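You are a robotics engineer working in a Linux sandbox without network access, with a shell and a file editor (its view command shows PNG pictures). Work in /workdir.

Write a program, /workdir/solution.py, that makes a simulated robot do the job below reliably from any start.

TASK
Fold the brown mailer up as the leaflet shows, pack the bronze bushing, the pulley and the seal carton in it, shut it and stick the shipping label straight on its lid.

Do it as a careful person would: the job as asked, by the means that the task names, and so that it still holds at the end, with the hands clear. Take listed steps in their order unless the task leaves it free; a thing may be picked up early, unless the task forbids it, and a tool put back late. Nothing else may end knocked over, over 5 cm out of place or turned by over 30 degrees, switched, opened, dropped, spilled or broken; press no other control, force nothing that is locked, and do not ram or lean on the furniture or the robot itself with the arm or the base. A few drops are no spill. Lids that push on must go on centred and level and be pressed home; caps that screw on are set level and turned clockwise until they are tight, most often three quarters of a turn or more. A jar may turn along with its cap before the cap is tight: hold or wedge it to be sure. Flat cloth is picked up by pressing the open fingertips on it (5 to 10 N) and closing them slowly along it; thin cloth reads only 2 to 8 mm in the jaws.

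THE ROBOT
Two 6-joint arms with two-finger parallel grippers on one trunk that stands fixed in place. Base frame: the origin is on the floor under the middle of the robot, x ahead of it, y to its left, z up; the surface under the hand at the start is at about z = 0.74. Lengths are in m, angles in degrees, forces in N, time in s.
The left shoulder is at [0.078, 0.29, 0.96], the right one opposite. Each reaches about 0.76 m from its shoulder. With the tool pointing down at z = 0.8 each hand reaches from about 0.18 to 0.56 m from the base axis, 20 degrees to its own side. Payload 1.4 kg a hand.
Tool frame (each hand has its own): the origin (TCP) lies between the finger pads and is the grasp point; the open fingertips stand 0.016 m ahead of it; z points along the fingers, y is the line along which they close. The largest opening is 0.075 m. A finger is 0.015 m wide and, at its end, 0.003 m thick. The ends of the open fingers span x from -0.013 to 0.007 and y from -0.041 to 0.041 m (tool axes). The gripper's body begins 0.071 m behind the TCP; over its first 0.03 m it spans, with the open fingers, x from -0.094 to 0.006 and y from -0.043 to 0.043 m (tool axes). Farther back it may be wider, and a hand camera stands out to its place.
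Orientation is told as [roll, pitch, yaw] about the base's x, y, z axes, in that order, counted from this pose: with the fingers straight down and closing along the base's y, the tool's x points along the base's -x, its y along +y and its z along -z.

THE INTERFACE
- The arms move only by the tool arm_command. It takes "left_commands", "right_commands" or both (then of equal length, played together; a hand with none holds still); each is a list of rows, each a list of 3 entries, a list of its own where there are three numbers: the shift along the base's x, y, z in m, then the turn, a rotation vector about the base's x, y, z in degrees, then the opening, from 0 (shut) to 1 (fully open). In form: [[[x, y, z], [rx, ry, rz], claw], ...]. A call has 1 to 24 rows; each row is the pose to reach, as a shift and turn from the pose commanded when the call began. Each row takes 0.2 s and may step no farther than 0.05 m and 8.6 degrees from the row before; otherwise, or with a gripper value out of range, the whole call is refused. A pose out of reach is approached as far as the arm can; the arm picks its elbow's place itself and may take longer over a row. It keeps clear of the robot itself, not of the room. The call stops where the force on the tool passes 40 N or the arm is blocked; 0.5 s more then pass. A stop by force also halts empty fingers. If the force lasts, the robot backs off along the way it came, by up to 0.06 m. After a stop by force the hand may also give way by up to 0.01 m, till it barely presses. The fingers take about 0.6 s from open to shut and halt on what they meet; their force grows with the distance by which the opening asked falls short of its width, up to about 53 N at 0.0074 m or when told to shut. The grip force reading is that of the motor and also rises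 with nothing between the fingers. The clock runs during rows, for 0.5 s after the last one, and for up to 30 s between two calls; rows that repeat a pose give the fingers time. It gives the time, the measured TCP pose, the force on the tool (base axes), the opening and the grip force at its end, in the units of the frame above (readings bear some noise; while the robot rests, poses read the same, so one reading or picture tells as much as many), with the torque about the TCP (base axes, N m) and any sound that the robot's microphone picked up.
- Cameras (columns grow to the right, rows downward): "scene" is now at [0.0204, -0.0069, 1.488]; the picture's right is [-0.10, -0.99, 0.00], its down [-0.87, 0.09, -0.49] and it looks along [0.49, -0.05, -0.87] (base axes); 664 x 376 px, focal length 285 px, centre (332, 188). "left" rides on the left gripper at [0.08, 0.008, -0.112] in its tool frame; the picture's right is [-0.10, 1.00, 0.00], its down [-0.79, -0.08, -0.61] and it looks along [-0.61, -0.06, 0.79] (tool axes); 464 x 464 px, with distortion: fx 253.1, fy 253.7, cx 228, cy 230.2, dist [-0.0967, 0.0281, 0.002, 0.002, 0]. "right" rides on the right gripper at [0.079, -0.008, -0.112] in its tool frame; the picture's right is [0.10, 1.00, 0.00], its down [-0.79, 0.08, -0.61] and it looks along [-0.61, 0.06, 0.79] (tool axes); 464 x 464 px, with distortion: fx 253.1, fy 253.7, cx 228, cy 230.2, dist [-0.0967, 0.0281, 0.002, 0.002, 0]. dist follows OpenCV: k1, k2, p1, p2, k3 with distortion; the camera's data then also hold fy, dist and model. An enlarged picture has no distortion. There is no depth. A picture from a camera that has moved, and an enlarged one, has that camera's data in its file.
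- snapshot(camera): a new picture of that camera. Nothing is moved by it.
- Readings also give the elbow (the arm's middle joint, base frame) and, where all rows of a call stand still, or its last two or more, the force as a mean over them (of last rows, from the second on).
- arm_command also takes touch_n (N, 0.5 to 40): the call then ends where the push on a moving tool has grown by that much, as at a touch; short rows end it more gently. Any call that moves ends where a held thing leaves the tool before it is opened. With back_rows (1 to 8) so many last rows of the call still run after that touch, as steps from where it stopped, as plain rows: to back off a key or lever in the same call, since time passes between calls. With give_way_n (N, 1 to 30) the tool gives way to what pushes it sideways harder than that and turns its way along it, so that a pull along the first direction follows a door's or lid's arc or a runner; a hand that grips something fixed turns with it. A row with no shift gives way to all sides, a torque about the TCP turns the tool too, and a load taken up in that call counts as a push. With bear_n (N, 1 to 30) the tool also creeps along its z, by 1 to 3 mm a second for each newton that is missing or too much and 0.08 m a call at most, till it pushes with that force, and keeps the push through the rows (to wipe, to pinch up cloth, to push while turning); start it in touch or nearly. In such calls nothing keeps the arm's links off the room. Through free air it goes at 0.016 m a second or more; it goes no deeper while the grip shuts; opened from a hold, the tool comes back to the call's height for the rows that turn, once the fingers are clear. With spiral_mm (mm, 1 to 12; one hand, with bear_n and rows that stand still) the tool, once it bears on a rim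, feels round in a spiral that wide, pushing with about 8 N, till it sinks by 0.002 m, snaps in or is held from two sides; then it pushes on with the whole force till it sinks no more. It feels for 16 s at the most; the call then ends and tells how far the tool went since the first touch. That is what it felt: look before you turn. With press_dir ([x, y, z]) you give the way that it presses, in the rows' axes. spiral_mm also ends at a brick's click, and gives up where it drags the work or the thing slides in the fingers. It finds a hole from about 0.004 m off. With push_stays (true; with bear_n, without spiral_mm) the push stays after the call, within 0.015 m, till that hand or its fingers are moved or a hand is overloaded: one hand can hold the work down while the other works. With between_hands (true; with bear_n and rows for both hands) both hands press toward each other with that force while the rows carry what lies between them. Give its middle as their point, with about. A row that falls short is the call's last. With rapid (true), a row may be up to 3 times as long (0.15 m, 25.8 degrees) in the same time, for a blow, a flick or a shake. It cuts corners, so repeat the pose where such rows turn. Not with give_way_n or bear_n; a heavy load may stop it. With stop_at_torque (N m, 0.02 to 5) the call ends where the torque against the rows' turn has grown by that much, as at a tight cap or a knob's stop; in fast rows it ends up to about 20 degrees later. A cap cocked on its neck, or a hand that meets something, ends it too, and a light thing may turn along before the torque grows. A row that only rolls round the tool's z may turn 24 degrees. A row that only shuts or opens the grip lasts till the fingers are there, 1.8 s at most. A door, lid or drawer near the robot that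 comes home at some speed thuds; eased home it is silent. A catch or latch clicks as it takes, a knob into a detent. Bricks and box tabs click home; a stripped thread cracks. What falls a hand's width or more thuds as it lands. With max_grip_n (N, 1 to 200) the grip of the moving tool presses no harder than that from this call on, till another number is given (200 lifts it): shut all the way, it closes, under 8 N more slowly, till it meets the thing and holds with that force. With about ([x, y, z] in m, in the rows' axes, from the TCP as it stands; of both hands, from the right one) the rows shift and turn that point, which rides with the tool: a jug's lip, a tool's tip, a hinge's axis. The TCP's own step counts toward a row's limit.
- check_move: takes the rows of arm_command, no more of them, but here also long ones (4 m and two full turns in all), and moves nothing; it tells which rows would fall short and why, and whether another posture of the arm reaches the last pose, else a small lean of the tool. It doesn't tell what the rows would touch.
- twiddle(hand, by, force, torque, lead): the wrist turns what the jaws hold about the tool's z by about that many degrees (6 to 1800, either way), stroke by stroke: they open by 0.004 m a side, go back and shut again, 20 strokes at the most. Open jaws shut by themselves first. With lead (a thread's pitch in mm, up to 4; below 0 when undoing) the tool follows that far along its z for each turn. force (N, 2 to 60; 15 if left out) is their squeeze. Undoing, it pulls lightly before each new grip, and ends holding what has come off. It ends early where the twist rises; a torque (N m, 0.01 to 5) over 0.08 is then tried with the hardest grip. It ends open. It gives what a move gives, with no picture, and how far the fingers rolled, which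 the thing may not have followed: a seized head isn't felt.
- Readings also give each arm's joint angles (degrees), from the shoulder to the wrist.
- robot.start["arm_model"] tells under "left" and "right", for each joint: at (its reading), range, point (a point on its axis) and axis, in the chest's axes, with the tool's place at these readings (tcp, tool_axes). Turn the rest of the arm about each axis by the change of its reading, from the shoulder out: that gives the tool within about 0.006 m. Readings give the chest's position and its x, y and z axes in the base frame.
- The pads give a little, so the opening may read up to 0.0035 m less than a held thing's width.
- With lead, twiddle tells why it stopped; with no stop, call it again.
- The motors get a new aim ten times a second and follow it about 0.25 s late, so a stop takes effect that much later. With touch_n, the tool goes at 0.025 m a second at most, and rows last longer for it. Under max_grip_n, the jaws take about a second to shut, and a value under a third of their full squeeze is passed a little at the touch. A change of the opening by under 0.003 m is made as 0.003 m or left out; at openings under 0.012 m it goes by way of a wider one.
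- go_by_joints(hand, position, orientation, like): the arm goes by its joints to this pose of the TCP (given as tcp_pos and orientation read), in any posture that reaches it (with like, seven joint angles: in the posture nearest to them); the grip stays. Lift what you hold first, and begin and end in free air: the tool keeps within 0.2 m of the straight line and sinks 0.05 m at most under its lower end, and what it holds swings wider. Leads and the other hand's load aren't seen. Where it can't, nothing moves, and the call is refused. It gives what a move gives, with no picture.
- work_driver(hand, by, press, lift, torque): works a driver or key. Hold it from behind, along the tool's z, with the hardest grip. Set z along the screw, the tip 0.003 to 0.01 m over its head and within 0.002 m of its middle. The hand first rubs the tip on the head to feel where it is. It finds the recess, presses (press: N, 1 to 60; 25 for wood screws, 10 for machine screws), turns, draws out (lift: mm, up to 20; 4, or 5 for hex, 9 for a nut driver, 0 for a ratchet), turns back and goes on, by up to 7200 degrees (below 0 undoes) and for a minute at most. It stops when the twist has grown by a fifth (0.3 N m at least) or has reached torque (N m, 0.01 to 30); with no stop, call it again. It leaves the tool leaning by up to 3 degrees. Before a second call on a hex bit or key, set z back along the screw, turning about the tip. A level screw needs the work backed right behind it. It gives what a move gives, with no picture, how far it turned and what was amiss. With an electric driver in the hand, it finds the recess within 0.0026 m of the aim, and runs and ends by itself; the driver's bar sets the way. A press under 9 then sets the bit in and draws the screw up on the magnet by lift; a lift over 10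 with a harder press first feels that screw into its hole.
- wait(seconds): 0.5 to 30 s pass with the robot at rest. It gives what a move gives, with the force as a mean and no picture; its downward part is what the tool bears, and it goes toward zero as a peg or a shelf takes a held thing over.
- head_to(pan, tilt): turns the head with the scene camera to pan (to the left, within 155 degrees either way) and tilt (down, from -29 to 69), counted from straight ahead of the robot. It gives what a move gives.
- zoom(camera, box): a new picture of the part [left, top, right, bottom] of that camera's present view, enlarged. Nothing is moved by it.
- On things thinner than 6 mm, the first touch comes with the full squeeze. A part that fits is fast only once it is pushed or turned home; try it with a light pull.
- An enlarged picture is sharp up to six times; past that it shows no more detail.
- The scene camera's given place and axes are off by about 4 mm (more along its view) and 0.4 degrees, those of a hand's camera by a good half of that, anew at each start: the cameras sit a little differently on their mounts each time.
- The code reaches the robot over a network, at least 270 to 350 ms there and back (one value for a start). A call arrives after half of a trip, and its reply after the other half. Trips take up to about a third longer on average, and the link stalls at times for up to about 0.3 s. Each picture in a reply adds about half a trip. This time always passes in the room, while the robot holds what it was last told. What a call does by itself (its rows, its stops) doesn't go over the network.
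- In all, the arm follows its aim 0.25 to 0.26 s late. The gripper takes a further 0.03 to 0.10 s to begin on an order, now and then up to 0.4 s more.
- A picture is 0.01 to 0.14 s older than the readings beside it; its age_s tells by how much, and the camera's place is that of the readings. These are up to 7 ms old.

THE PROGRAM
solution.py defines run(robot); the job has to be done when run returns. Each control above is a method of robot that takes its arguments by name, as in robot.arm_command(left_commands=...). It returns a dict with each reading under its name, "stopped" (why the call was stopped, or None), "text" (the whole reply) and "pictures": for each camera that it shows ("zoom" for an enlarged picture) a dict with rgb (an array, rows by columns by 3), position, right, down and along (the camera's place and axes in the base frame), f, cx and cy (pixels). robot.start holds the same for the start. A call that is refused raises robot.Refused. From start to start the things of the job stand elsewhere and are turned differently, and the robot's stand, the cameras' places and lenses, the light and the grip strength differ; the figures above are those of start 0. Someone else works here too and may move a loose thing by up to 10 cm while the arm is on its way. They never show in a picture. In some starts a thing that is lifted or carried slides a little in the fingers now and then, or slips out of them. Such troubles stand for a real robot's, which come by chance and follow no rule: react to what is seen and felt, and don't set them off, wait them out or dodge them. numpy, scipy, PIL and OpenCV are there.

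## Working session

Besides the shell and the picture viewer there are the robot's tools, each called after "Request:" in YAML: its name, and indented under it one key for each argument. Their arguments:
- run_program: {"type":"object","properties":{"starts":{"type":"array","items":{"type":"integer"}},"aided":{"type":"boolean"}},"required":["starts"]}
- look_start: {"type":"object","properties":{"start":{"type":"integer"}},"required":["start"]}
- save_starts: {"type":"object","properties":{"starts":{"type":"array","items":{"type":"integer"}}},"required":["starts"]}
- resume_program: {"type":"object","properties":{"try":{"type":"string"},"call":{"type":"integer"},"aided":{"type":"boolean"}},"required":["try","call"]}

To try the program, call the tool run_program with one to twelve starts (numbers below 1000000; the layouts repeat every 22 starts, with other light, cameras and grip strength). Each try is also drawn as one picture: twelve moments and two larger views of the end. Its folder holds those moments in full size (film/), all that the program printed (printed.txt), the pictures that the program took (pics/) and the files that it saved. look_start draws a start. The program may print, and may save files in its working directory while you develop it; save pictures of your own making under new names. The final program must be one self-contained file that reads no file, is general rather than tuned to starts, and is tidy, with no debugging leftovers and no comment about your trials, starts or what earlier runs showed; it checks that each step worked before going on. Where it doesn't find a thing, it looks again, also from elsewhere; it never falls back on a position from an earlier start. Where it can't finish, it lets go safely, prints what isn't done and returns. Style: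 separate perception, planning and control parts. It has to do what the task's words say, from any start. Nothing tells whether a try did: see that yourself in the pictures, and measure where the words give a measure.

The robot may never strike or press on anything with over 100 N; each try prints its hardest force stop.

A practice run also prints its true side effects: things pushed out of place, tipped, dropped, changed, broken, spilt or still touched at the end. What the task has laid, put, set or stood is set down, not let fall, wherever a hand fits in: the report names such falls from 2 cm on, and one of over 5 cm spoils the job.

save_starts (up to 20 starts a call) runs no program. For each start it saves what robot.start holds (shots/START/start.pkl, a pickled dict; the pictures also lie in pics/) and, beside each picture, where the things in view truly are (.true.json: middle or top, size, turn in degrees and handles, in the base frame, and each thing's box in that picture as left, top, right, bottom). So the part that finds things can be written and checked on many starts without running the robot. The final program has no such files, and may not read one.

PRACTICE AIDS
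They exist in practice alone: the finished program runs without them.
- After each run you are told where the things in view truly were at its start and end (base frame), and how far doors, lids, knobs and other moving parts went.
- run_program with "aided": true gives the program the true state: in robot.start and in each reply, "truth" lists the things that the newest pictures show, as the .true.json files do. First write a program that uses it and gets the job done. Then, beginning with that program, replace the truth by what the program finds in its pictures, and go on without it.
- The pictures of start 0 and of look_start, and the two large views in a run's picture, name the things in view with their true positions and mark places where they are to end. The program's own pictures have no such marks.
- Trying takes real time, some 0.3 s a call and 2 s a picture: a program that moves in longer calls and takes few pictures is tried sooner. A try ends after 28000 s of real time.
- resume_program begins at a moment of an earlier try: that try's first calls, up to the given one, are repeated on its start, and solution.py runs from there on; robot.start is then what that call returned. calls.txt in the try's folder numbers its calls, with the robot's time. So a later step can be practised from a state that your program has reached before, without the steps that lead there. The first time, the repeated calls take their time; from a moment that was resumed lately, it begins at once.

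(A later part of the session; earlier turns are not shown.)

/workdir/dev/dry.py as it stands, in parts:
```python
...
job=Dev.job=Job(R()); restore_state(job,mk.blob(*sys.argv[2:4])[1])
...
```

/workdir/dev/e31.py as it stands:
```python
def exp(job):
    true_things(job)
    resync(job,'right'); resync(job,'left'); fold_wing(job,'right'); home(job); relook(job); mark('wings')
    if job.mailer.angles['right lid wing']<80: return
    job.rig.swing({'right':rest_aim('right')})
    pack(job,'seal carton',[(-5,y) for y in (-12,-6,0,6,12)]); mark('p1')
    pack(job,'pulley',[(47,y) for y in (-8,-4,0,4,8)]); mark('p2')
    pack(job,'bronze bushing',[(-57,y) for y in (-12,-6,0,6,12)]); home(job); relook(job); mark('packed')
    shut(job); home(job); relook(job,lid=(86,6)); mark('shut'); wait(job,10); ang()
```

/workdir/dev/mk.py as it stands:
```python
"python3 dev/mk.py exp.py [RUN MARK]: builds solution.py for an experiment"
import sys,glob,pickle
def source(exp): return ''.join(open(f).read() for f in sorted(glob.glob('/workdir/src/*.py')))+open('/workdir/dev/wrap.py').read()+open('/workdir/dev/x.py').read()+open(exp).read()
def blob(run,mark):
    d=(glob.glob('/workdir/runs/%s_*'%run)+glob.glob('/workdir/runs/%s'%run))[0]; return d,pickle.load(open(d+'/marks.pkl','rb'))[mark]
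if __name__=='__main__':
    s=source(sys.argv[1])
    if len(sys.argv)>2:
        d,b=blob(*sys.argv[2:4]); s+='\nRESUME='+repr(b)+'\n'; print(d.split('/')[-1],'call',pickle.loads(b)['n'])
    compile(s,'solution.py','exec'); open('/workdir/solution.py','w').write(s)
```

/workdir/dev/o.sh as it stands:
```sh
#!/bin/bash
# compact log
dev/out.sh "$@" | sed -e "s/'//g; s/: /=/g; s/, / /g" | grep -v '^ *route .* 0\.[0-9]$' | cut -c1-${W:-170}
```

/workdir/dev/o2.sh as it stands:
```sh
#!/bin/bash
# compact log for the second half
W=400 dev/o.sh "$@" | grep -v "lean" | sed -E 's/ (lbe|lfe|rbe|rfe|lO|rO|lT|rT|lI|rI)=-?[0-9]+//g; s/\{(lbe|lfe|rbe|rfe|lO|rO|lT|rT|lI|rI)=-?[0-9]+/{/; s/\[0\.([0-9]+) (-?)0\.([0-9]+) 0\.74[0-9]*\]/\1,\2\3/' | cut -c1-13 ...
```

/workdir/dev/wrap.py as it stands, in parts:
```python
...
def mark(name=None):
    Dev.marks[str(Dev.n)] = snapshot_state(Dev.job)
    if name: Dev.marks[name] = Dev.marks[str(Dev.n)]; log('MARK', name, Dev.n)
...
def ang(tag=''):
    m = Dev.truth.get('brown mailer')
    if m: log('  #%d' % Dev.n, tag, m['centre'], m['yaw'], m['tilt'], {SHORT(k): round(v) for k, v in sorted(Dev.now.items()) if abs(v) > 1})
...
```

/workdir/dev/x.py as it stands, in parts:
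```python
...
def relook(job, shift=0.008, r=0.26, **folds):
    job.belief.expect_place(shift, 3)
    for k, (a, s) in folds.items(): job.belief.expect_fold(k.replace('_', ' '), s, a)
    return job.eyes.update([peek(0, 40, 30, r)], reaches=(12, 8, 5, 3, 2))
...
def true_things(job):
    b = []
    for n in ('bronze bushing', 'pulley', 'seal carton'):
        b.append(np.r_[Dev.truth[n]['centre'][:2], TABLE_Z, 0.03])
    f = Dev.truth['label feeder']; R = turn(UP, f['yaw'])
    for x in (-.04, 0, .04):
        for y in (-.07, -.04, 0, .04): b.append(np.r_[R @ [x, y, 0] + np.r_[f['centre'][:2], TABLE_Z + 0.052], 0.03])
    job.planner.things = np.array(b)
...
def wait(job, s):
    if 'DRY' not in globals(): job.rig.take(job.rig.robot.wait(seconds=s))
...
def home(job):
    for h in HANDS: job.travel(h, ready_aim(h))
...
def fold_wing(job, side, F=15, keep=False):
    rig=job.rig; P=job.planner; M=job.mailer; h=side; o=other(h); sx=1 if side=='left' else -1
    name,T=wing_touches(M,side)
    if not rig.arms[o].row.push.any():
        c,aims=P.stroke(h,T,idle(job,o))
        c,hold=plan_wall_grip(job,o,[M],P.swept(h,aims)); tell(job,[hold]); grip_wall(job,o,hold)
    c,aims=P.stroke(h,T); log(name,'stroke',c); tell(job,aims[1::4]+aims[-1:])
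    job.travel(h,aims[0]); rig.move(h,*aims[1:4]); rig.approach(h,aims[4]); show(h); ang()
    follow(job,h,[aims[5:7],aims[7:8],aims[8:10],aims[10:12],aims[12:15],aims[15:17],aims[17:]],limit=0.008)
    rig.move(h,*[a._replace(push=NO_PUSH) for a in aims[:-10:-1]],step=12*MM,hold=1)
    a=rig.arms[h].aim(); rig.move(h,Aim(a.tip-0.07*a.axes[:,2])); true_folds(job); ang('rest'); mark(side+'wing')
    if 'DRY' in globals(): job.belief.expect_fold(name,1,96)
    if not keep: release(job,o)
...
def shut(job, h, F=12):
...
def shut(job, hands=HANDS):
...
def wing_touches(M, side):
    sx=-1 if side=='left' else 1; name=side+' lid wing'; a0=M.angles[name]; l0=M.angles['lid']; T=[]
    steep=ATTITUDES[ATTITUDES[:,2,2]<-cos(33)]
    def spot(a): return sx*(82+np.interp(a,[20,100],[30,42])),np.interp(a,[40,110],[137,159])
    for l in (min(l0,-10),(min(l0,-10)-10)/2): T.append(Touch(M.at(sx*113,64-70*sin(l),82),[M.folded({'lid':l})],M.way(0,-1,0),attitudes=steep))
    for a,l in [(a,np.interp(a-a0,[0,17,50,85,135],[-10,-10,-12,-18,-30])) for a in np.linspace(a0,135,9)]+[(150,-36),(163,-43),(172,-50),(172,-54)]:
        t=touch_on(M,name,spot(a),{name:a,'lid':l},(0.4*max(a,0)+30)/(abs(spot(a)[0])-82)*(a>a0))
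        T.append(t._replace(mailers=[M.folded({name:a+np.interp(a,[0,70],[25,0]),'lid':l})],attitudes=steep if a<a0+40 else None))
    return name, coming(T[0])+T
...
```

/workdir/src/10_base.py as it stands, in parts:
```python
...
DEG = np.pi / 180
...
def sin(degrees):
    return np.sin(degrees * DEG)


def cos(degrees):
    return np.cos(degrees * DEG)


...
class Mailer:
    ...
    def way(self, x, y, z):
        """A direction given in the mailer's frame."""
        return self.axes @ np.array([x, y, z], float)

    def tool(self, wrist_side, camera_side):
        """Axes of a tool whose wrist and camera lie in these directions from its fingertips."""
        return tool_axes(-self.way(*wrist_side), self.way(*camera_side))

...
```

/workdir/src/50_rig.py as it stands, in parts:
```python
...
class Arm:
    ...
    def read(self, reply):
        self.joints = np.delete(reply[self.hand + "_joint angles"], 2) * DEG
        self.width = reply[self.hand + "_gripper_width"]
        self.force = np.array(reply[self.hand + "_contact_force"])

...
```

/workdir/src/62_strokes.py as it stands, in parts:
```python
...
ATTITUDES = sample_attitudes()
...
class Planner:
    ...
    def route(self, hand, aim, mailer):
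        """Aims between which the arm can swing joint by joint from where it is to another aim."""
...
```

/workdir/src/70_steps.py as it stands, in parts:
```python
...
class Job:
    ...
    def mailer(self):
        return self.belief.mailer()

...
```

Request:
resume_program:
  try: "078_start5"
  call: 465
  aided: true

```text
start 5: the program ran to its end; ended at 1122 s after 4 calls; force stops 0; side effects: mp pulley was dropped, not set down; pulley was let fall 16 cm into its place; picture: runs/079_start5/film.png
truly, at the start (base frame, m): brown mailer middle [0.353, 0.16, 0.741], turned -91.0 degrees; bronze bushing middle [0.293, 0.471, 0.749], turned 61.0 degrees; brown mailer inside top [0.357, 0.16, 0.743], turned -91.0 degrees; pulley middle [0.457, 0.446, 0.748], turned 45.0 degrees; seal carton middle [0.604, 0.357, 0.748], turned 109.0 degrees; shipping label middle [0.375, -0.267, 0.815], turned -94.0 degrees; label feeder middle [0.423, -0.27, 0.777], turned -94.0 degrees; brown mailer left front ear middle [0.274, 0.275, 0.741], turned to -0.0 degrees (shut 90.0, open 0.0); brown mailer left outer wall middle [0.356, 0.285, 0.741], turned to -0.0 degrees (shut 90.0, open 0.0); brown mailer left wall top middle [0.357, 0.32, 0.741], turned to -0.0 degrees (shut 90.0, open 0.0); brown mailer left inner wall middle [0.358, 0.354, 0.741], turned to -0.0 degrees (shut 90.0, open 0.0); brown mailer front wall middle [0.27, 0.162, 0.741], turned to 0.0 degrees (shut 90.0, open 0.0); brown mailer left back ear middle [0.437, 0.271, 0.741], turned to 0.0 degrees (shut 90.0, open 0.0); brown mailer back wall middle [0.436, 0.158, 0.741], turned to -0.0 degrees (shut 90.0, open 0.0); brown mailer right front ear middle [0.269, 0.05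, 0.741], turned to -0.0 degrees (shut 90.0, open 0.0); brown mailer left lid wing middle [0.52, 0.261, 0.741], turned to 0.0 degrees (shut 90.0, open 0.0)
truly, at the end (base frame, m): brown mailer middle [0.332, 0.01, 0.741], turned -100.0 degrees; bronze bushing middle [0.293, 0.471, 0.749], turned 61.0 degrees; brown mailer inside top [0.336, 0.009, 0.743], turned -100.0 degrees; pulley middle [0.334, 0.045, 0.768], turned 8.0 degrees; seal carton middle [0.326, 0.023, 0.751], turned 78.0 degrees; shipping label middle [0.375, -0.267, 0.815], turned -94.0 degrees; brown mailer tuck flap middle [0.42, -0.006, 0.908], turned to 74.2 degrees (shut 90.0, open 0.0); brown mailer lid middle [0.41, -0.004, 0.846], turned to -34.2 degrees (shut 90.0, open 0.0); brown mailer right lid wing middle [0.377, -0.08, 0.859], turned to 92.3 degrees (shut 90.0, open 0.0); brown mailer left lid wing middle [0.406, 0.079, 0.859], turned to 92.7 degrees (shut 90.0, open 0.0); brown mailer right wall top middle [0.316, -0.079, 0.805], turned to 84.1 degrees (shut 90.0, open 0.0); brown mailer left wall top middle [0.348, 0.099, 0.805], turned to 87.8 degrees (shut 90.0, open 0.0); brown mailer front wall middle [0.281, 0.019, 0.773], turned to 90.3 degrees (shut 90.0, open 0.0); brown mailer back wall middle [0.383, 0.001, 0.773], turned to 89.9 degrees (shut 90.0, open 0.0); brown mailer right inner wall middle [0.316, -0.075, 0.775], turned to 95.2 degrees (shut 90.0, open 0.0); brown mailer left inner wall middle [0.347, 0.095, 0.774], turned to 91.6 degrees (shut 90.0, open 0.0)
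truly, parts that move: brown mailer left front ear turns from 90 (shut) to 0 (open) degrees: -0 at the start, -0 to -0 on the way, -0 at the end; brown mailer left outer wall turns from 90 (shut) to 0 (open) degrees: -0 at the start, -0 to 89.6 on the way, 89.6 at the end; brown mailer left wall top turns from 90 (shut) to 0 (open) degrees: -0 at the start, -0 to 87.8 on the way, 87.8 at the end; brown mailer left inner wall turns from 90 (shut) to 0 (open) degrees: -0 at the start, -0 to 91.6 on the way, 91.6 at the end; brown mailer front wall turns from 90 (shut) to 0 (open) degrees: 0 at the start, 0 to 91.2 on the way, 90.3 at the end; brown mailer left back ear turns from 90 (shut) to 0 (open) degrees: 0 at the start, 0 to 0 on the way, 0 at the end; brown mailer back wall turns from 90 (shut) to 0 (open) degrees: -0 at the start, -0 to 91.2 on the way, 89.9 at the end; brown mailer right front ear turns from 90 (shut) to 0 (open) degrees: -0 at the start, -0 to -0 on the way, -0 at the end
```

```bash
cd /workdir; dev/o2.sh 5 320 all
```

```text
resync [ 0.1 0. -0.1 0.1 0. -0.1]
 #468 EXTRA {heard=thud}
 #468 TEXT heard=thud
Traceback (most recent call last):
 File "solution.py" line 1423 in run
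 try=exp(job)
 ~~~^^^^^
 File "solution.py" line 1846 in exp
 pack(job,pulley,[(47,y) for y in (-8,-4,0,4,8)]); mark(p2)
 ~~~~^^^^^^^^^^^^^^^^^^^^^^^^^^^^^^^^^^^^^^^^^^^^^^
 File "solution.py" line 1804 in pack
 o=min(opts,key=lambda o:o[0]); log( ,np.array(o[:4]),o[4]); *_,slot,a,b=o; why(job,h,b,[M]); b=b._replace(width=None)
ValueError=min() iterable argument is empty

 #468 failed 332,01 -100.0 0 {bw=90 fw=90 lW=93 l=-34 rW=92 tf=74}
calls 469 real 5 s
/workdir/runs/079_start5 1
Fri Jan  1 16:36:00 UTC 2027
```

View /workdir/tmp/a.png

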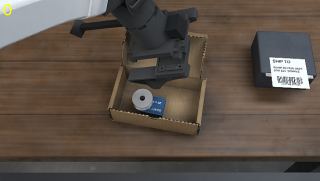

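```bash
cd /workdir
cat > dev/e33.py <<'E'
def exp(job):
    true_things(job); relook(job)
    fold_wing(job,'right'); home(job); relook(job); mark('packed')
    if job.mailer.angles['right lid wing']<80: return
    shut(job); home(job); relook(job,lid=(86,6)); mark('shut'); wait(job,10); ang()
E
python3 dev/dry.py dev/e33.py 077 packed | grep -v "lean"
```

```text
grip 0.2 (-45, -1, -36, 0)
    route left 1 0.1
right lid wing stroke 0.27769417277754216
    route right 1 0.0
    route left 1 0.1
    route right 1 0.0
shut ('left', 0, -1, -10) 3.501250787008104
[58, 58, 58, 58, 58, 59, 54, 51, 48, 48, 49, 50, 51, 52, 52]
    route left 1 0.0
    route left 1 0.0
    route right 1 0.0
ok 544
```

```bash
cd /workdir; python3 dev/mk.py dev/e33.py 077 packed
```

```text
077_start5 call 503
```

Request:
resume_program:
  try: "077_start5"
  call: 503
  aided: true

```text
start 5: the program ran to its end; ended at 1245 s after 29 calls; force stops 0; side effects: none; picture: runs/080_start5/film.png
truly, at the start (base frame, m): brown mailer middle [0.353, 0.16, 0.741], turned -91.0 degrees; bronze bushing middle [0.293, 0.471, 0.749], turned 61.0 degrees; brown mailer inside top [0.357, 0.16, 0.743], turned -91.0 degrees; pulley middle [0.457, 0.446, 0.748], turned 45.0 degrees; seal carton middle [0.604, 0.357, 0.748], turned 109.0 degrees; shipping label middle [0.375, -0.267, 0.815], turned -94.0 degrees; label feeder middle [0.423, -0.27, 0.777], turned -94.0 degrees; brown mailer left front ear middle [0.274, 0.275, 0.741], turned to -0.0 degrees (shut 90.0, open 0.0); brown mailer left outer wall middle [0.356, 0.285, 0.741], turned to -0.0 degrees (shut 90.0, open 0.0); brown mailer left wall top middle [0.357, 0.32, 0.741], turned to -0.0 degrees (shut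 90.0, open 0.0); brown mailer left inner wall middle [0.358, 0.354, 0.741], turned to -0.0 degrees (shut 90.0, open 0.0); brown mailer front wall middle [0.27, 0.162, 0.741], turned to 0.0 degrees (shut 90.0, open 0.0); brown mailer left back ear middle [0.437, 0.271, 0.741], turned to 0.0 degrees (shut 90.0, open 0.0); brown mailer back wall middle [0.436, 0.158, 0.741], turned to -0.0 degrees (shut 90.0, open 0.0); brown mailer right front ear middle [0.269, 0.05, 0.741], turned to -0.0 degrees (shut 90.0, open 0.0); brown mailer left lid wing middle [0.52, 0.261, 0.741], turned to 0.0 degrees (shut 90.0, open 0.0)
truly, at the end (base frame, m): brown mailer middle [0.332, 0.03, 0.741], turned -91.0 degrees; bronze bushing middle [0.333, 0.095, 0.752], turned 48.0 degrees; brown mailer inside top [0.336, 0.03, 0.743], turned -91.0 degrees; pulley middle [0.332, -0.009, 0.751], turned 29.0 degrees; seal carton middle [0.33, 0.04, 0.751], turned 88.0 degrees; shipping label middle [0.375, -0.267, 0.815], turned -94.0 degrees; label feeder middle [0.423, -0.27, 0.777], turned -94.0 degrees; brown mailer left wall top middle [0.333, 0.12, 0.805], turned to 87.7 degrees (shut 90.0, open 0.0); brown mailer left lid wing middle [0.4, 0.11, 0.858], turned to 92.9 degrees (shut 90.0, open 0.0); brown mailer left outer wall middle [0.334, 0.124, 0.773], turned to 89.6 degrees (shut 90.0, open 0.0); brown mailer left inner wall middle [0.333, 0.117, 0.774], turned to 91.6 degrees (shut 90.0, open 0.0); brown mailer right lid wing middle [0.408, -0.074, 0.849], turned to 23.7 degrees (shut 90.0, open 0.0); brown mailer right wall top middle [0.331, -0.06, 0.805], turned to 84.1 degrees (shut 90.0, open 0.0); brown mailer right outer wall middle [0.331, -0.063, 0.773], turned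 to 89.6 degrees (shut 90.0, open 0.0); brown mailer tuck flap middle [0.435, 0.029, 0.906], turned to 68.7 degrees (shut 90.0, open 0.0); brown mailer right inner wall middle [0.331, -0.056, 0.775], turned to 95.2 degrees (shut 90.0, open 0.0)
truly, parts that move: brown mailer left front ear turns from 90 (shut) to 0 (open) degrees: -0 at the start, -0 to -0 on the way, -0 at the end; brown mailer left outer wall turns from 90 (shut) to 0 (open) degrees: -0 at the start, -0 to 89.6 on the way, 89.6 at the end; brown mailer left wall top turns from 90 (shut) to 0 (open) degrees: -0 at the start, -0 to 87.8 on the way, 87.7 at the end; brown mailer left inner wall turns from 90 (shut) to 0 (open) degrees: -0 at the start, -0 to 91.6 on the way, 91.6 at the end; brown mailer front wall turns from 90 (shut) to 0 (open) degrees: 0 at the start, 0 to 91.2 on the way, 90 at the end; brown mailer left back ear turns from 90 (shut) to 0 (open) degrees: 0 at the start, 0 to 0 on the way, 0 at the end; brown mailer back wall turns from 90 (shut) to 0 (open) degrees: -0 at the start, -0 to 91.2 on the way, 89.3 at the end; brown mailer right front ear turns from 90 (shut) to 0 (open) degrees: -0 at the start, -0 to -0 on the way, -0 at the end
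```

```bash
cd /workdir; dev/o2.sh 4 400 all
```

```text
 #504 pic0 scene fit 0.71 [342.7 30.8] -90.9 {fw=91 bw=90 l=-39 tf=72 lW=93 rW=20}
grip 0.2 (-45 -1 -36 0)
 l tip [-45.1 -52.5 38. ] lag [0.1 0.8 2. ] F [-1.5 -0.7 2.8] w 2.7
 l tip [-45.6 -51.3 38.6] lag [ 0.7 -0.4 1.4] F [-1.8 -1.7 12.8] w 2.7
 #511 gripped 332,031 -91.0 0 {bw=90 fw=90 lW=93 l=-39}
right lid wing stroke 0.2733784498737383
 r tip [116.8 115.9 83.3] lag [-0.1 -1.2 -0.7] F [ 0.8 -1.8 0.5] w 0.0
 #517 332,03 -91.0 0 {bw=90 fw=90 l=-39 rW=20}
 #518 miss [-2. -5. 2.] 332,03 -91.0 0 {bw=90 fw=90 rW=40}
 #519 miss [3. 4. 2.] 332,03 -91.0 0 {bw=90 fw=90 rW=29}
 #520 miss [ 3. 5. -1.] 332,03 -91.0 0 {bw=90 fw=90 rW=29}
 #521 miss [ 3. -2. -2.] 332,03 -91.0 0 {fw=90 l=-30 rW=29}
 #522 miss [-2. -8. -4.] 332,03 -91.0 0 {fw=90 l=-30 rW=29 tf=69}
 #523 miss [-3. -4. 3.] 332,03 -91.0 0 {bw=90 fw=90 l=-38 rW=24 tf=69}
 #524 miss [-3. 1. 3.] 332,03 -91.0 0 {bw=89 fw=90 l=-50 rW=24 tf=69}
 #526 rest 332,03 -91.0 0 {bw=89 fw=90 lW=93 rW=24}
MARK rightwing 526
 #532 pic1 scene fit 0.72 [342.9 30.7] -90.6 {fw=91 bw=90 l=-39 tf=72 lW=93 rW=24}
MARK packed 532
calls 532 real 110 s
/workdir/runs/080_start5 3
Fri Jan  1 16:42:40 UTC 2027
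```

View /workdir/tmp/a.png

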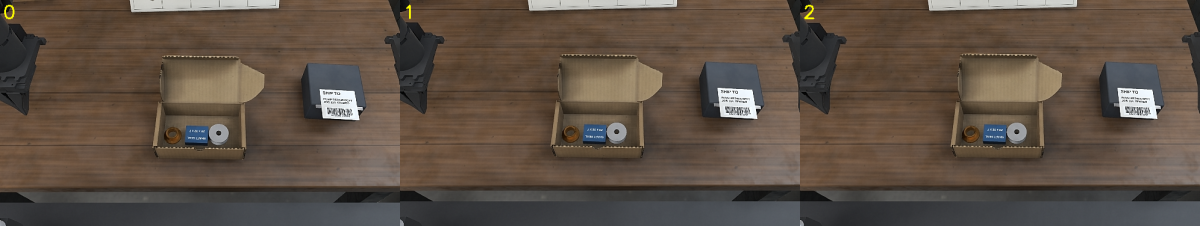

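```bash
cd /workdir
python3 - <<'E'
s=open('dev/x.py').read()
s=s.replace("np.interp(a,[20,100],[30,42])),np.interp(a,[40,110],[137,159])","np.interp(a,[20,100],[30,41])),np.interp(a,[8,70],[137,160])")
s=s.replace("[-10,-10,-12,-18,-30]","[-10,-13,-17,-22,-32]")
open('dev/x.py','w').write(s)
E
python3 dev/dry.py dev/e33.py 080 packed | grep -v "lean"; python3 dev/mk.py dev/e33.py 077 packed
```

```text
grip 0.2 (-45, -1, -36, 0)
    route left 1 0.1
right lid wing stroke 0.11296142555487003
    route right 1 0.0
    route left 1 0.1
    route right 1 0.0
shut ('left', 0, -1, -10) 3.1032069355074183
[58, 58, 58, 58, 58, 59, 54, 51, 48, 48, 49, 50, 51, 52, 52]
    route left 1 0.0
    route left 1 0.0
    route right 1 0.0
ok 573
077_start5 call 503
```

Request:
resume_program:
  try: "077_start5"
  call: 503
  aided: true

```text
start 5: the program ran to its end; ended at 1242 s after 27 calls; force stops 0; side effects: none; picture: runs/081_start5/film.png
truly, at the start (base frame, m): brown mailer middle [0.353, 0.16, 0.741], turned -91.0 degrees; bronze bushing middle [0.293, 0.471, 0.749], turned 61.0 degrees; brown mailer inside top [0.357, 0.16, 0.743], turned -91.0 degrees; pulley middle [0.457, 0.446, 0.748], turned 45.0 degrees; seal carton middle [0.604, 0.357, 0.748], turned 109.0 degrees; shipping label middle [0.375, -0.267, 0.815], turned -94.0 degrees; label feeder middle [0.423, -0.27, 0.777], turned -94.0 degrees; brown mailer left front ear middle [0.274, 0.275, 0.741], turned to -0.0 degrees (shut 90.0, open 0.0); brown mailer left outer wall middle [0.356, 0.285, 0.741], turned to -0.0 degrees (shut 90.0, open 0.0); brown mailer left wall top middle [0.357, 0.32, 0.741], turned to -0.0 degrees (shut 90.0, open 0.0); brown mailer left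 inner wall middle [0.358, 0.354, 0.741], turned to -0.0 degrees (shut 90.0, open 0.0); brown mailer front wall middle [0.27, 0.162, 0.741], turned to 0.0 degrees (shut 90.0, open 0.0); brown mailer left back ear middle [0.437, 0.271, 0.741], turned to 0.0 degrees (shut 90.0, open 0.0); brown mailer back wall middle [0.436, 0.158, 0.741], turned to -0.0 degrees (shut 90.0, open 0.0); brown mailer right front ear middle [0.269, 0.05, 0.741], turned to -0.0 degrees (shut 90.0, open 0.0); brown mailer left lid wing middle [0.52, 0.261, 0.741], turned to 0.0 degrees (shut 90.0, open 0.0)
truly, at the end (base frame, m): brown mailer middle [0.333, 0.03, 0.741], turned -91.0 degrees; bronze bushing middle [0.333, 0.095, 0.752], turned 48.0 degrees; brown mailer inside top [0.337, 0.03, 0.743], turned -91.0 degrees; pulley middle [0.333, -0.009, 0.751], turned 29.0 degrees; seal carton middle [0.33, 0.04, 0.751], turned 88.0 degrees; shipping label middle [0.375, -0.267, 0.815], turned -94.0 degrees; label feeder middle [0.423, -0.27, 0.777], turned -94.0 degrees; brown mailer left wall top middle [0.334, 0.12, 0.805], turned to 87.7 degrees (shut 90.0, open 0.0); brown mailer left lid wing middle [0.401, 0.11, 0.858], turned to 92.9 degrees (shut 90.0, open 0.0); brown mailer left outer wall middle [0.334, 0.124, 0.773], turned to 89.6 degrees (shut 90.0, open 0.0); brown mailer left inner wall middle [0.334, 0.117, 0.774], turned to 91.6 degrees (shut 90.0, open 0.0); brown mailer right lid wing middle [0.408, -0.074, 0.849], turned to 23.8 degrees (shut 90.0, open 0.0); brown mailer right wall top middle [0.332, -0.06, 0.805], turned to 84.1 degrees (shut 90.0, open 0.0); brown mailer right outer wall middle [0.331, -0.063, 0.773], turned to 89.6 degrees (shut 90.0, open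 0.0); brown mailer right inner wall middle [0.332, -0.056, 0.775], turned to 95.2 degrees (shut 90.0, open 0.0); brown mailer tuck flap middle [0.435, 0.029, 0.906], turned to 68.7 degrees (shut 90.0, open 0.0)
truly, parts that move: brown mailer left front ear turns from 90 (shut) to 0 (open) degrees: -0 at the start, -0 to -0 on the way, -0 at the end; brown mailer left outer wall turns from 90 (shut) to 0 (open) degrees: -0 at the start, -0 to 89.6 on the way, 89.6 at the end; brown mailer left wall top turns from 90 (shut) to 0 (open) degrees: -0 at the start, -0 to 87.8 on the way, 87.7 at the end; brown mailer left inner wall turns from 90 (shut) to 0 (open) degrees: -0 at the start, -0 to 91.6 on the way, 91.6 at the end; brown mailer front wall turns from 90 (shut) to 0 (open) degrees: 0 at the start, 0 to 90.1 on the way, 90.1 at the end; brown mailer left back ear turns from 90 (shut) to 0 (open) degrees: 0 at the start, 0 to 0 on the way, 0 at the end; brown mailer back wall turns from 90 (shut) to 0 (open) degrees: -0 at the start, -0 to 90 on the way, 89.2 at the end; brown mailer right front ear turns from 90 (shut) to 0 (open) degrees: -0 at the start, -0 to -0 on the way, -0 at the end
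```

```bash
cd /workdir; dev/o2.sh 4 400 all
```

```text
 #504 pic0 scene fit 0.72 [342.7 30.8] -90.9 {fw=91 bw=90 l=-39 tf=72 lW=93 rW=20}
grip 0.2 (-45 -1 -36 0)
 l tip [-44.1 -52.2 38.9] lag [-0.9 0.5 1.1] F [-0.7 -0.2 2.7] w 2.7
 l tip [-44.7 -49.8 40. ] lag [-0.3 -1.9 0.1] F [-1.2 -2.1 12. ] w 2.7
 #510 gripped 333,03 -91.0 0 {bw=90 fw=90 lW=93 l=-39}
right lid wing stroke 0.2731083534579166
 r tip [116.5 114.9 81.2] lag [ 0.2 -0.2 1.4] F [-0.7 -1.5 0.7] w 0.0
 #515 333,03 -91.0 0 {bw=90 fw=90 l=-39 rW=20}
 #516 miss [-2. 0. 2.] 333,03 -91.0 0 {bw=90 fw=90 rW=43}
 #517 miss [2. 7. 2.] 333,03 -91.0 0 {bw=90 fw=90 rW=30}
 #518 miss [ 3. -1. -3.] 333,03 -91.0 0 {bw=90 fw=90 rW=29}
 #519 miss [ 3. -1. -2.] 333,03 -91.0 0 {fw=90 l=-30 rW=29}
 #520 miss [-3. -6. 1.] 333,03 -91.0 0 {fw=90 l=-30 rW=29 tf=69}
 #521 miss [-4. -5. 4.] 333,03 -91.0 0 {bw=90 fw=90 l=-39 rW=24 tf=69}
 #522 miss [-4. -2. 3.] 333,03 -91.0 0 {bw=89 fw=90 l=-51 rW=24 tf=69}
 #524 rest 333,03 -91.0 0 {bw=89 fw=90 lW=93 l=-39 rW=24}
MARK rightwing 524
 #530 pic1 scene fit 0.72 [343.4 30.7] -90.8 {fw=91 bw=90 l=-39 tf=72 lW=93 rW=24}
MARK packed 530
calls 530 real 106 s
/workdir/runs/081_start5 3
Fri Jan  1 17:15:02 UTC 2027
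```

View /workdir/tmp/a.png

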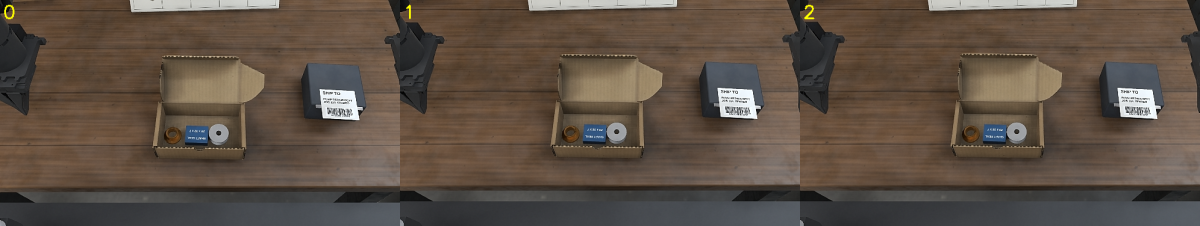

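```bash
cd /workdir; python3 - <<'E'
s=open('dev/x.py').read()
s=s.replace("steep=ATTITUDES[ATTITUDES[:,2,2]<-cos(33)]","steep=np.array([M.tool((sx*np.tan(u*DEG),np.tan(v*DEG),1),(-sx*cos(c),-sin(c),0)) for u in (8,12,16) for v in (0,4,8) for c in range(0,91,10)])")
s=s.replace("attitudes=steep if a<a0+40 else None","attitudes=steep if a<55 else None")
open('dev/x.py','w').write(s)
E
sed -i "s/log(name,'stroke',c); tell(job,aims\[1::4\]+aims\[-1:\])/log(name,'stroke',c); tell(job,aims[3:11]+aims[-1:])/" dev/x.py; python3 dev/dry.py dev/e33.py 080 packed | head -14;  python3 dev/dry.py dev/e31.py 075 wingL | head -14; cat > tmp/e.py <<'E'
def exp(job):
    true_things(job); fold_wing(job,'left')
E
python3 dev/dry.py tmp/e.py 075 tuck
```

```text
grip 0.2 (-45, -1, -36, 0)
       [-45. -52.  40.] lean 36 to -180 cam [-0.8  0.  -0.6]
    route left 1 0.1
right lid wing stroke 0.08273270852330503
       [119. 112.  91.] lean 16 to 0 cam [-0.9 -0.2  0.3]
       [116. 112.  81.] lean 16 to 0 cam [-0.9 -0.2  0.3]
       [116.  97.  81.] lean 16 to 0 cam [-0.9 -0.2  0.3]
       [116.  50.  92.] lean 16 to 14 cam [-0.9 -0.2  0.3]
       [114.  45.  99.] lean 16 to 14 cam [-0.9 -0.2  0.3]
       [110.  40. 106.] lean 16 to 0 cam [-0.9 -0.2  0.3]
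       [104.  36. 114.] lean 17 to -27 cam [-0.9 -0.3  0.2]
       [ 97.  31. 117.] lean 17 to -27 cam [-0.9 -0.3  0.2]
       [40. 82. 97.] lean 29 to -39 cam [-0.8 -0.6  0.1]
    route right 1 0.0
grip 0.1 (-45, -1, -24, 0)
       [-45. -52.  40.] lean 24 to 180 cam [-0.9 -0.  -0.4]
    route left 1 0.0
right lid wing stroke 0.09677045051776229
       [118. 115.  91.] lean 16 to 14 cam [-0.6 -0.8  0.2]
       [115. 114.  81.] lean 16 to 14 cam [-0.6 -0.8  0.2]
       [115. 100.  81.] lean 16 to 14 cam [-0.6 -0.8  0.2]
       [114.  64.  85.] lean 18 to 26 cam [-0.6 -0.8  0.3]
       [114.  57.  89.] lean 18 to 26 cam [-0.7 -0.6  0.3]
       [113.  50.  98.] lean 16 to 14 cam [-0.7 -0.6  0.3]
       [110.  43. 107.] lean 16 to 0 cam [-0.7 -0.7  0.2]
       [103.  38. 115.] lean 25 to -8 cam [-0.7 -0.6  0.3]
       [40. 81. 97.] lean 35 to -20 cam [-0.7 -0.6  0.3]
    route right 1 0.0
left lid wing stroke 0.10586952082314238
       [-120.  109.   90.] lean 18 to 154 cam [ 0.8 -0.5  0.3]
       [-117.  108.   80.] lean 18 to 154 cam [ 0.8 -0.5  0.3]
       [-117.   95.   80.] lean 18 to 154 cam [ 0.8 -0.5  0.3]
       [-116.   62.   85.] lean 14 to 147 cam [ 0.8 -0.5  0.2]
       [-116.   55.   89.] lean 18 to 154 cam [ 0.9 -0.3  0.3]
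       [-114.   49.   98.] lean 16 to 166 cam [ 0.9 -0.3  0.3]
       [-110.   43.  107.] lean 16 to -180 cam [ 0.9 -0.4  0.3]
       [-103.   38.  116.] lean 16 to -165 cam [ 0.9 -0.3  0.2]
       [-40.  82.  97.] lean 24 to -145 cam [ 0.9 -0.3  0.2]
    route left 1 0.6
ok 394
```

```bash
cd /workdir; python3 dev/mk.py dev/e33.py 077 packed
```

```text
077_start5 call 503
```

Request:
resume_program:
  try: "077_start5"
  call: 503
  aided: true

```text
start 5: the program ran to its end; ended at 1299 s after 49 calls; force stops 0; side effects: none; picture: runs/082_start5/film.png
truly, at the start (base frame, m): brown mailer middle [0.353, 0.16, 0.741], turned -91.0 degrees; bronze bushing middle [0.293, 0.471, 0.749], turned 61.0 degrees; brown mailer inside top [0.357, 0.16, 0.743], turned -91.0 degrees; pulley middle [0.457, 0.446, 0.748], turned 45.0 degrees; seal carton middle [0.604, 0.357, 0.748], turned 109.0 degrees; shipping label middle [0.375, -0.267, 0.815], turned -94.0 degrees; label feeder middle [0.423, -0.27, 0.777], turned -94.0 degrees; brown mailer left front ear middle [0.274, 0.275, 0.741], turned to -0.0 degrees (shut 90.0, open 0.0); brown mailer left outer wall middle [0.356, 0.285, 0.741], turned to -0.0 degrees (shut 90.0, open 0.0); brown mailer left wall top middle [0.357, 0.32, 0.741], turned to -0.0 degrees (shut 90.0, open 0.0); brown mailer left inner wall middle [0.358, 0.354, 0.741], turned to -0.0 degrees (shut 90.0, open 0.0); brown mailer front wall middle [0.27, 0.162, 0.741], turned to 0.0 degrees (shut 90.0, open 0.0); brown mailer left back ear middle [0.437, 0.271, 0.741], turned to 0.0 degrees (shut 90.0, open 0.0); brown mailer back wall middle [0.436, 0.158, 0.741], turned to -0.0 degrees (shut 90.0, open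 0.0); brown mailer right front ear middle [0.269, 0.05, 0.741], turned to -0.0 degrees (shut 90.0, open 0.0); brown mailer left lid wing middle [0.52, 0.261, 0.741], turned to 0.0 degrees (shut 90.0, open 0.0)
truly, at the end (base frame, m): brown mailer middle [0.336, 0.03, 0.741], turned -91.0 degrees; brown mailer inside top [0.34, 0.03, 0.743], turned -91.0 degrees; pulley middle [0.336, -0.009, 0.751], turned 29.0 degrees; seal carton middle [0.334, 0.04, 0.751], turned 88.0 degrees; shipping label middle [0.375, -0.267, 0.815], turned -94.0 degrees; label feeder middle [0.423, -0.27, 0.777], turned -94.0 degrees; brown mailer left wall top middle [0.338, 0.12, 0.805], turned to 87.7 degrees (shut 90.0, open 0.0); brown mailer left lid wing middle [0.336, 0.111, 0.792], turned to 92.3 degrees (shut 90.0, open 0.0); brown mailer left outer wall middle [0.338, 0.123, 0.773], turned to 89.6 degrees (shut 90.0, open 0.0); brown mailer left inner wall middle [0.338, 0.116, 0.774], turned to 91.7 degrees (shut 90.0, open 0.0); brown mailer right wall top middle [0.335, -0.06, 0.805], turned to 84.0 degrees (shut 90.0, open 0.0); brown mailer right lid wing middle [0.332, -0.051, 0.792], turned to 93.4 degrees (shut 90.0, open 0.0); brown mailer lid middle [0.339, 0.03, 0.815], turned to 77.7 degrees (shut 90.0, open 0.0); brown mailer right outer wall middle [0.334, -0.064, 0.773], turned to 89.6 degrees (shut 90.0, open 0.0); brown mailer tuck flap middle [0.289, 0.031, 0.797], turned to 99.7 degrees (shut 90.0, open 0.0); brown mailer right inner wall middle [0.335, -0.057, 0.775], turned to 95.3 degrees (shut 90.0, open 0.0)
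truly, parts that move: brown mailer left front ear turns from 90 (shut) to 0 (open) degrees: -0 at the start, -0 to -0 on the way, -0 at the end; brown mailer left outer wall turns from 90 (shut) to 0 (open) degrees: -0 at the start, -0 to 89.6 on the way, 89.6 at the end; brown mailer left wall top turns from 90 (shut) to 0 (open) degrees: -0 at the start, -0 to 87.8 on the way, 87.7 at the end; brown mailer left inner wall turns from 90 (shut) to 0 (open) degrees: -0 at the start, -0 to 91.7 on the way, 91.7 at the end; brown mailer front wall turns from 90 (shut) to 0 (open) degrees: 0 at the start, 0 to 90.5 on the way, 90.1 at the end; brown mailer left back ear turns from 90 (shut) to 0 (open) degrees: 0 at the start, 0 to 0 on the way, 0 at the end; brown mailer back wall turns from 90 (shut) to 0 (open) degrees: -0 at the start, -0 to 91.2 on the way, 90.3 at the end; brown mailer right front ear turns from 90 (shut) to 0 (open) degrees: -0 at the start, -0 to -0 on the way, -0 at the end
```

```bash
cd /workdir; dev/o2.sh 4 400 all
```

```text
 #504 pic0 scene fit 0.72 [342.7 30.8] -90.9 {fw=91 bw=90 l=-39 tf=72 lW=93 rW=20}
grip 0.2 (-45 -1 -36 0)
 l tip [-44.7 -52. 38.5] lag [-0.3 0.3 1.5] F [-0.8 -0.1 2.7] w 2.7
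 l tip [-44.6 -50.7 39.4] lag [-0.4 -1. 0.6] F [-2.9 -2.5 12.6] w 2.7
 #510 gripped 333,03 -91.0 0 {bw=90 fw=90 lW=93 l=-39}
right lid wing stroke 0.08288897844589298
 r tip [116.4 111.4 80.6] lag [0.1 0.7 0.4] F [ 0.8 -0.6 0.9] w 0.0
 #513 333,03 -91.0 0 {bw=90 fw=90 l=-39 rW=20}
 #514 miss [-3. -1. 2.] 333,03 -91.0 0 {bw=90 fw=90 rW=39}
 #515 miss [1. 7. 2.] 333,03 -91.0 0 {bw=90 fw=90 rW=51}
 #516 miss [1. 1. 3.] 333,03 -91.0 1 {bw=90 fw=90 rW=67}
 #517 miss [-1. -1. 2.] 333,03 -91.0 0 {fw=90 l=-33 rW=89}
 #518 miss [ 2. -10. -7.] 333,03 -91.0 0 {bw=90 fw=90 l=-41 rW=130 tf=69}
 #519 miss [-1. -4. -2.] 333,03 -91.0 0 {bw=90 fw=90 l=-46 rW=160 tf=69}
 #520 miss [ 0. -1. -0.] 333,03 -91.0 0 {bw=89 fw=90 l=-54 rW=172 tf=69}
 #522 rest 333,03 -91.0 0 {bw=89 fw=90 lW=93 rW=94 tf=69}
MARK rightwing 522
 #528 pic1 scene fit 0.61 [344.7 31.3] -90.7 {fw=90 bw=89 l=-39 tf=69 lW=93 rW=94}
MARK packed 528
shut (left 0 -1 -10) 8.551679375155933
[58 58 58 58 58 59 54 51 48 48 49 50 51 52 52]
 route left 2 1.1
 l tip [ -1.2 132.7 176.7] lag [-0.9 -0.2 2.3] F [0.4 0.9 0.7] w 58.1
MARK shutready 532
 #533 333,03 -91.0 0 {bw=91 lW=93 rW=94 tf=82}
 l tip [ 1.5 54.1 176.5] lag [-1.5 -5.6 -1.1] F [2.1 3.9 0.3] w 58.1
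 #534 333,03 -91.0 0 {bw=91 fw=90 lW=93 l=19 rW=94 tf=85}
 l tip [ 2.2 24.4 160.7] lag [-2.2 -4.1 -0.1] F [2.5 2.6 1.6] w 58.1
 #535 333,03 -91.0 0 {bw=91 fw=90 lW=93 l=33 rW=94 tf=87}
 l tip [ 1.6 4.5 141.9] lag [-1.6 -3.9 -2.1] F [1.5 1. 2.3] w 58.3
 #536 333,03 -91.0 0 {bw=91 fw=90 lW=93 l=42 rW=94 tf=103}
 l tip [ 0.9 -4.5 113.6] lag [-0.9 -2.6 2.4] F [-2.9 -4.1 1.9] w 58.3
 #537 338,03 -91.0 0 {bw=91 fw=90 lW=93 l=42 rW=94 tf=114}
 l tip [ 1.1 -3.1 105.7] lag [-1.1 -7.7 0.8] F [2.8 2.1 2.7] w 52.6
 #538 337,03 -91.0 0 {bw=91 fw=90 lW=93 l=48 rW=94 tf=120}
 l tip [ 0.6 -6.6 97.8] lag [-0.6 -6.3 0.9] F [2.1 1.4 3.1] w 48.8
 #539 337,03 -91.0 0 {bw=91 fw=90 lW=93 l=51 rW=94 tf=122}
 l tip [ 0.9 -7.7 93.3] lag [-0.9 -6.3 0.4] F [2.6 1.9 2.3] w 48.5
 #540 337,03 -91.0 0 {bw=91 fw=90 lW=93 l=56 rW=94 tf=122}
 l tip [ 1.1 -9.6 88.2] lag [-1.1 -6.7 -0.3] F [2.3 1.9 2.1] w 48.5
 #541 337,03 -91.0 0 {bw=91 fw=90 lW=93 l=60 rW=94 tf=122}
 l tip [ 1.3 -10.8 83.9] lag [-1.4 -7.9 -1.9] F [2. 2.1 2.6] w 48.5
 #542 337,03 -91.0 0 {bw=91 fw=90 lW=93 l=61 rW=94 tf=122}
 l tip [ 1.5 -12.3 82.2] lag [-1.5 -8.7 -4. ] F [ 0.1 -0.6 6.4] w 48.6
 #543 337,03 -91.0 0 {bw=91 fw=90 lW=93 l=68 rW=94 tf=117}
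 l tip [ 0.5 -13.9 79.1] lag [-0.5 -9.9 -3.2] F [-2.7 -1.2 5.6] w 49.8
 #544 336,03 -91.0 0 {bw=91 fw=90 lW=93 l=78 rW=93 tf=105}
 l tip [ 0.3 -18.7 75.2] lag [-0.4 -8. -2.9] F [-2.1 -2. 6.5] w 53.6
 #545 336,03 -91.0 0 {bw=90 fw=90 lW=92 l=79 rW=93 tf=99}
 l tip [ 0.5 -18.2 77.9] lag [-0.5 -9.5 -9.7] F [-1.6 -4.8 13.2] w 54.3
MARK entered 545
 #546 336,03 -91.0 0 {bw=90 fw=90 lW=92 l=80 rW=93 tf=98}
 #547 eased 336,03 -91.0 0 {bw=90 fw=90 lW=92 l=78 rW=93 tf=100}
 #548 pressed 336,03 -91.0 0 {bw=90 fw=90 lW=92 l=78 rW=93 tf=100}
 #551 pic2 scene fit 0.75 [346.4 30.2] -91.1 {fw=91 bw=90 l=81 tf=86 lW=93 rW=94}
MARK shut 551
 #552 336,03 -91.0 0 { lW=92 l=78 rW=93 tf=100}
calls 552 real 188 s
/workdir/runs/082_start5 4
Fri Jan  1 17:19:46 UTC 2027
```

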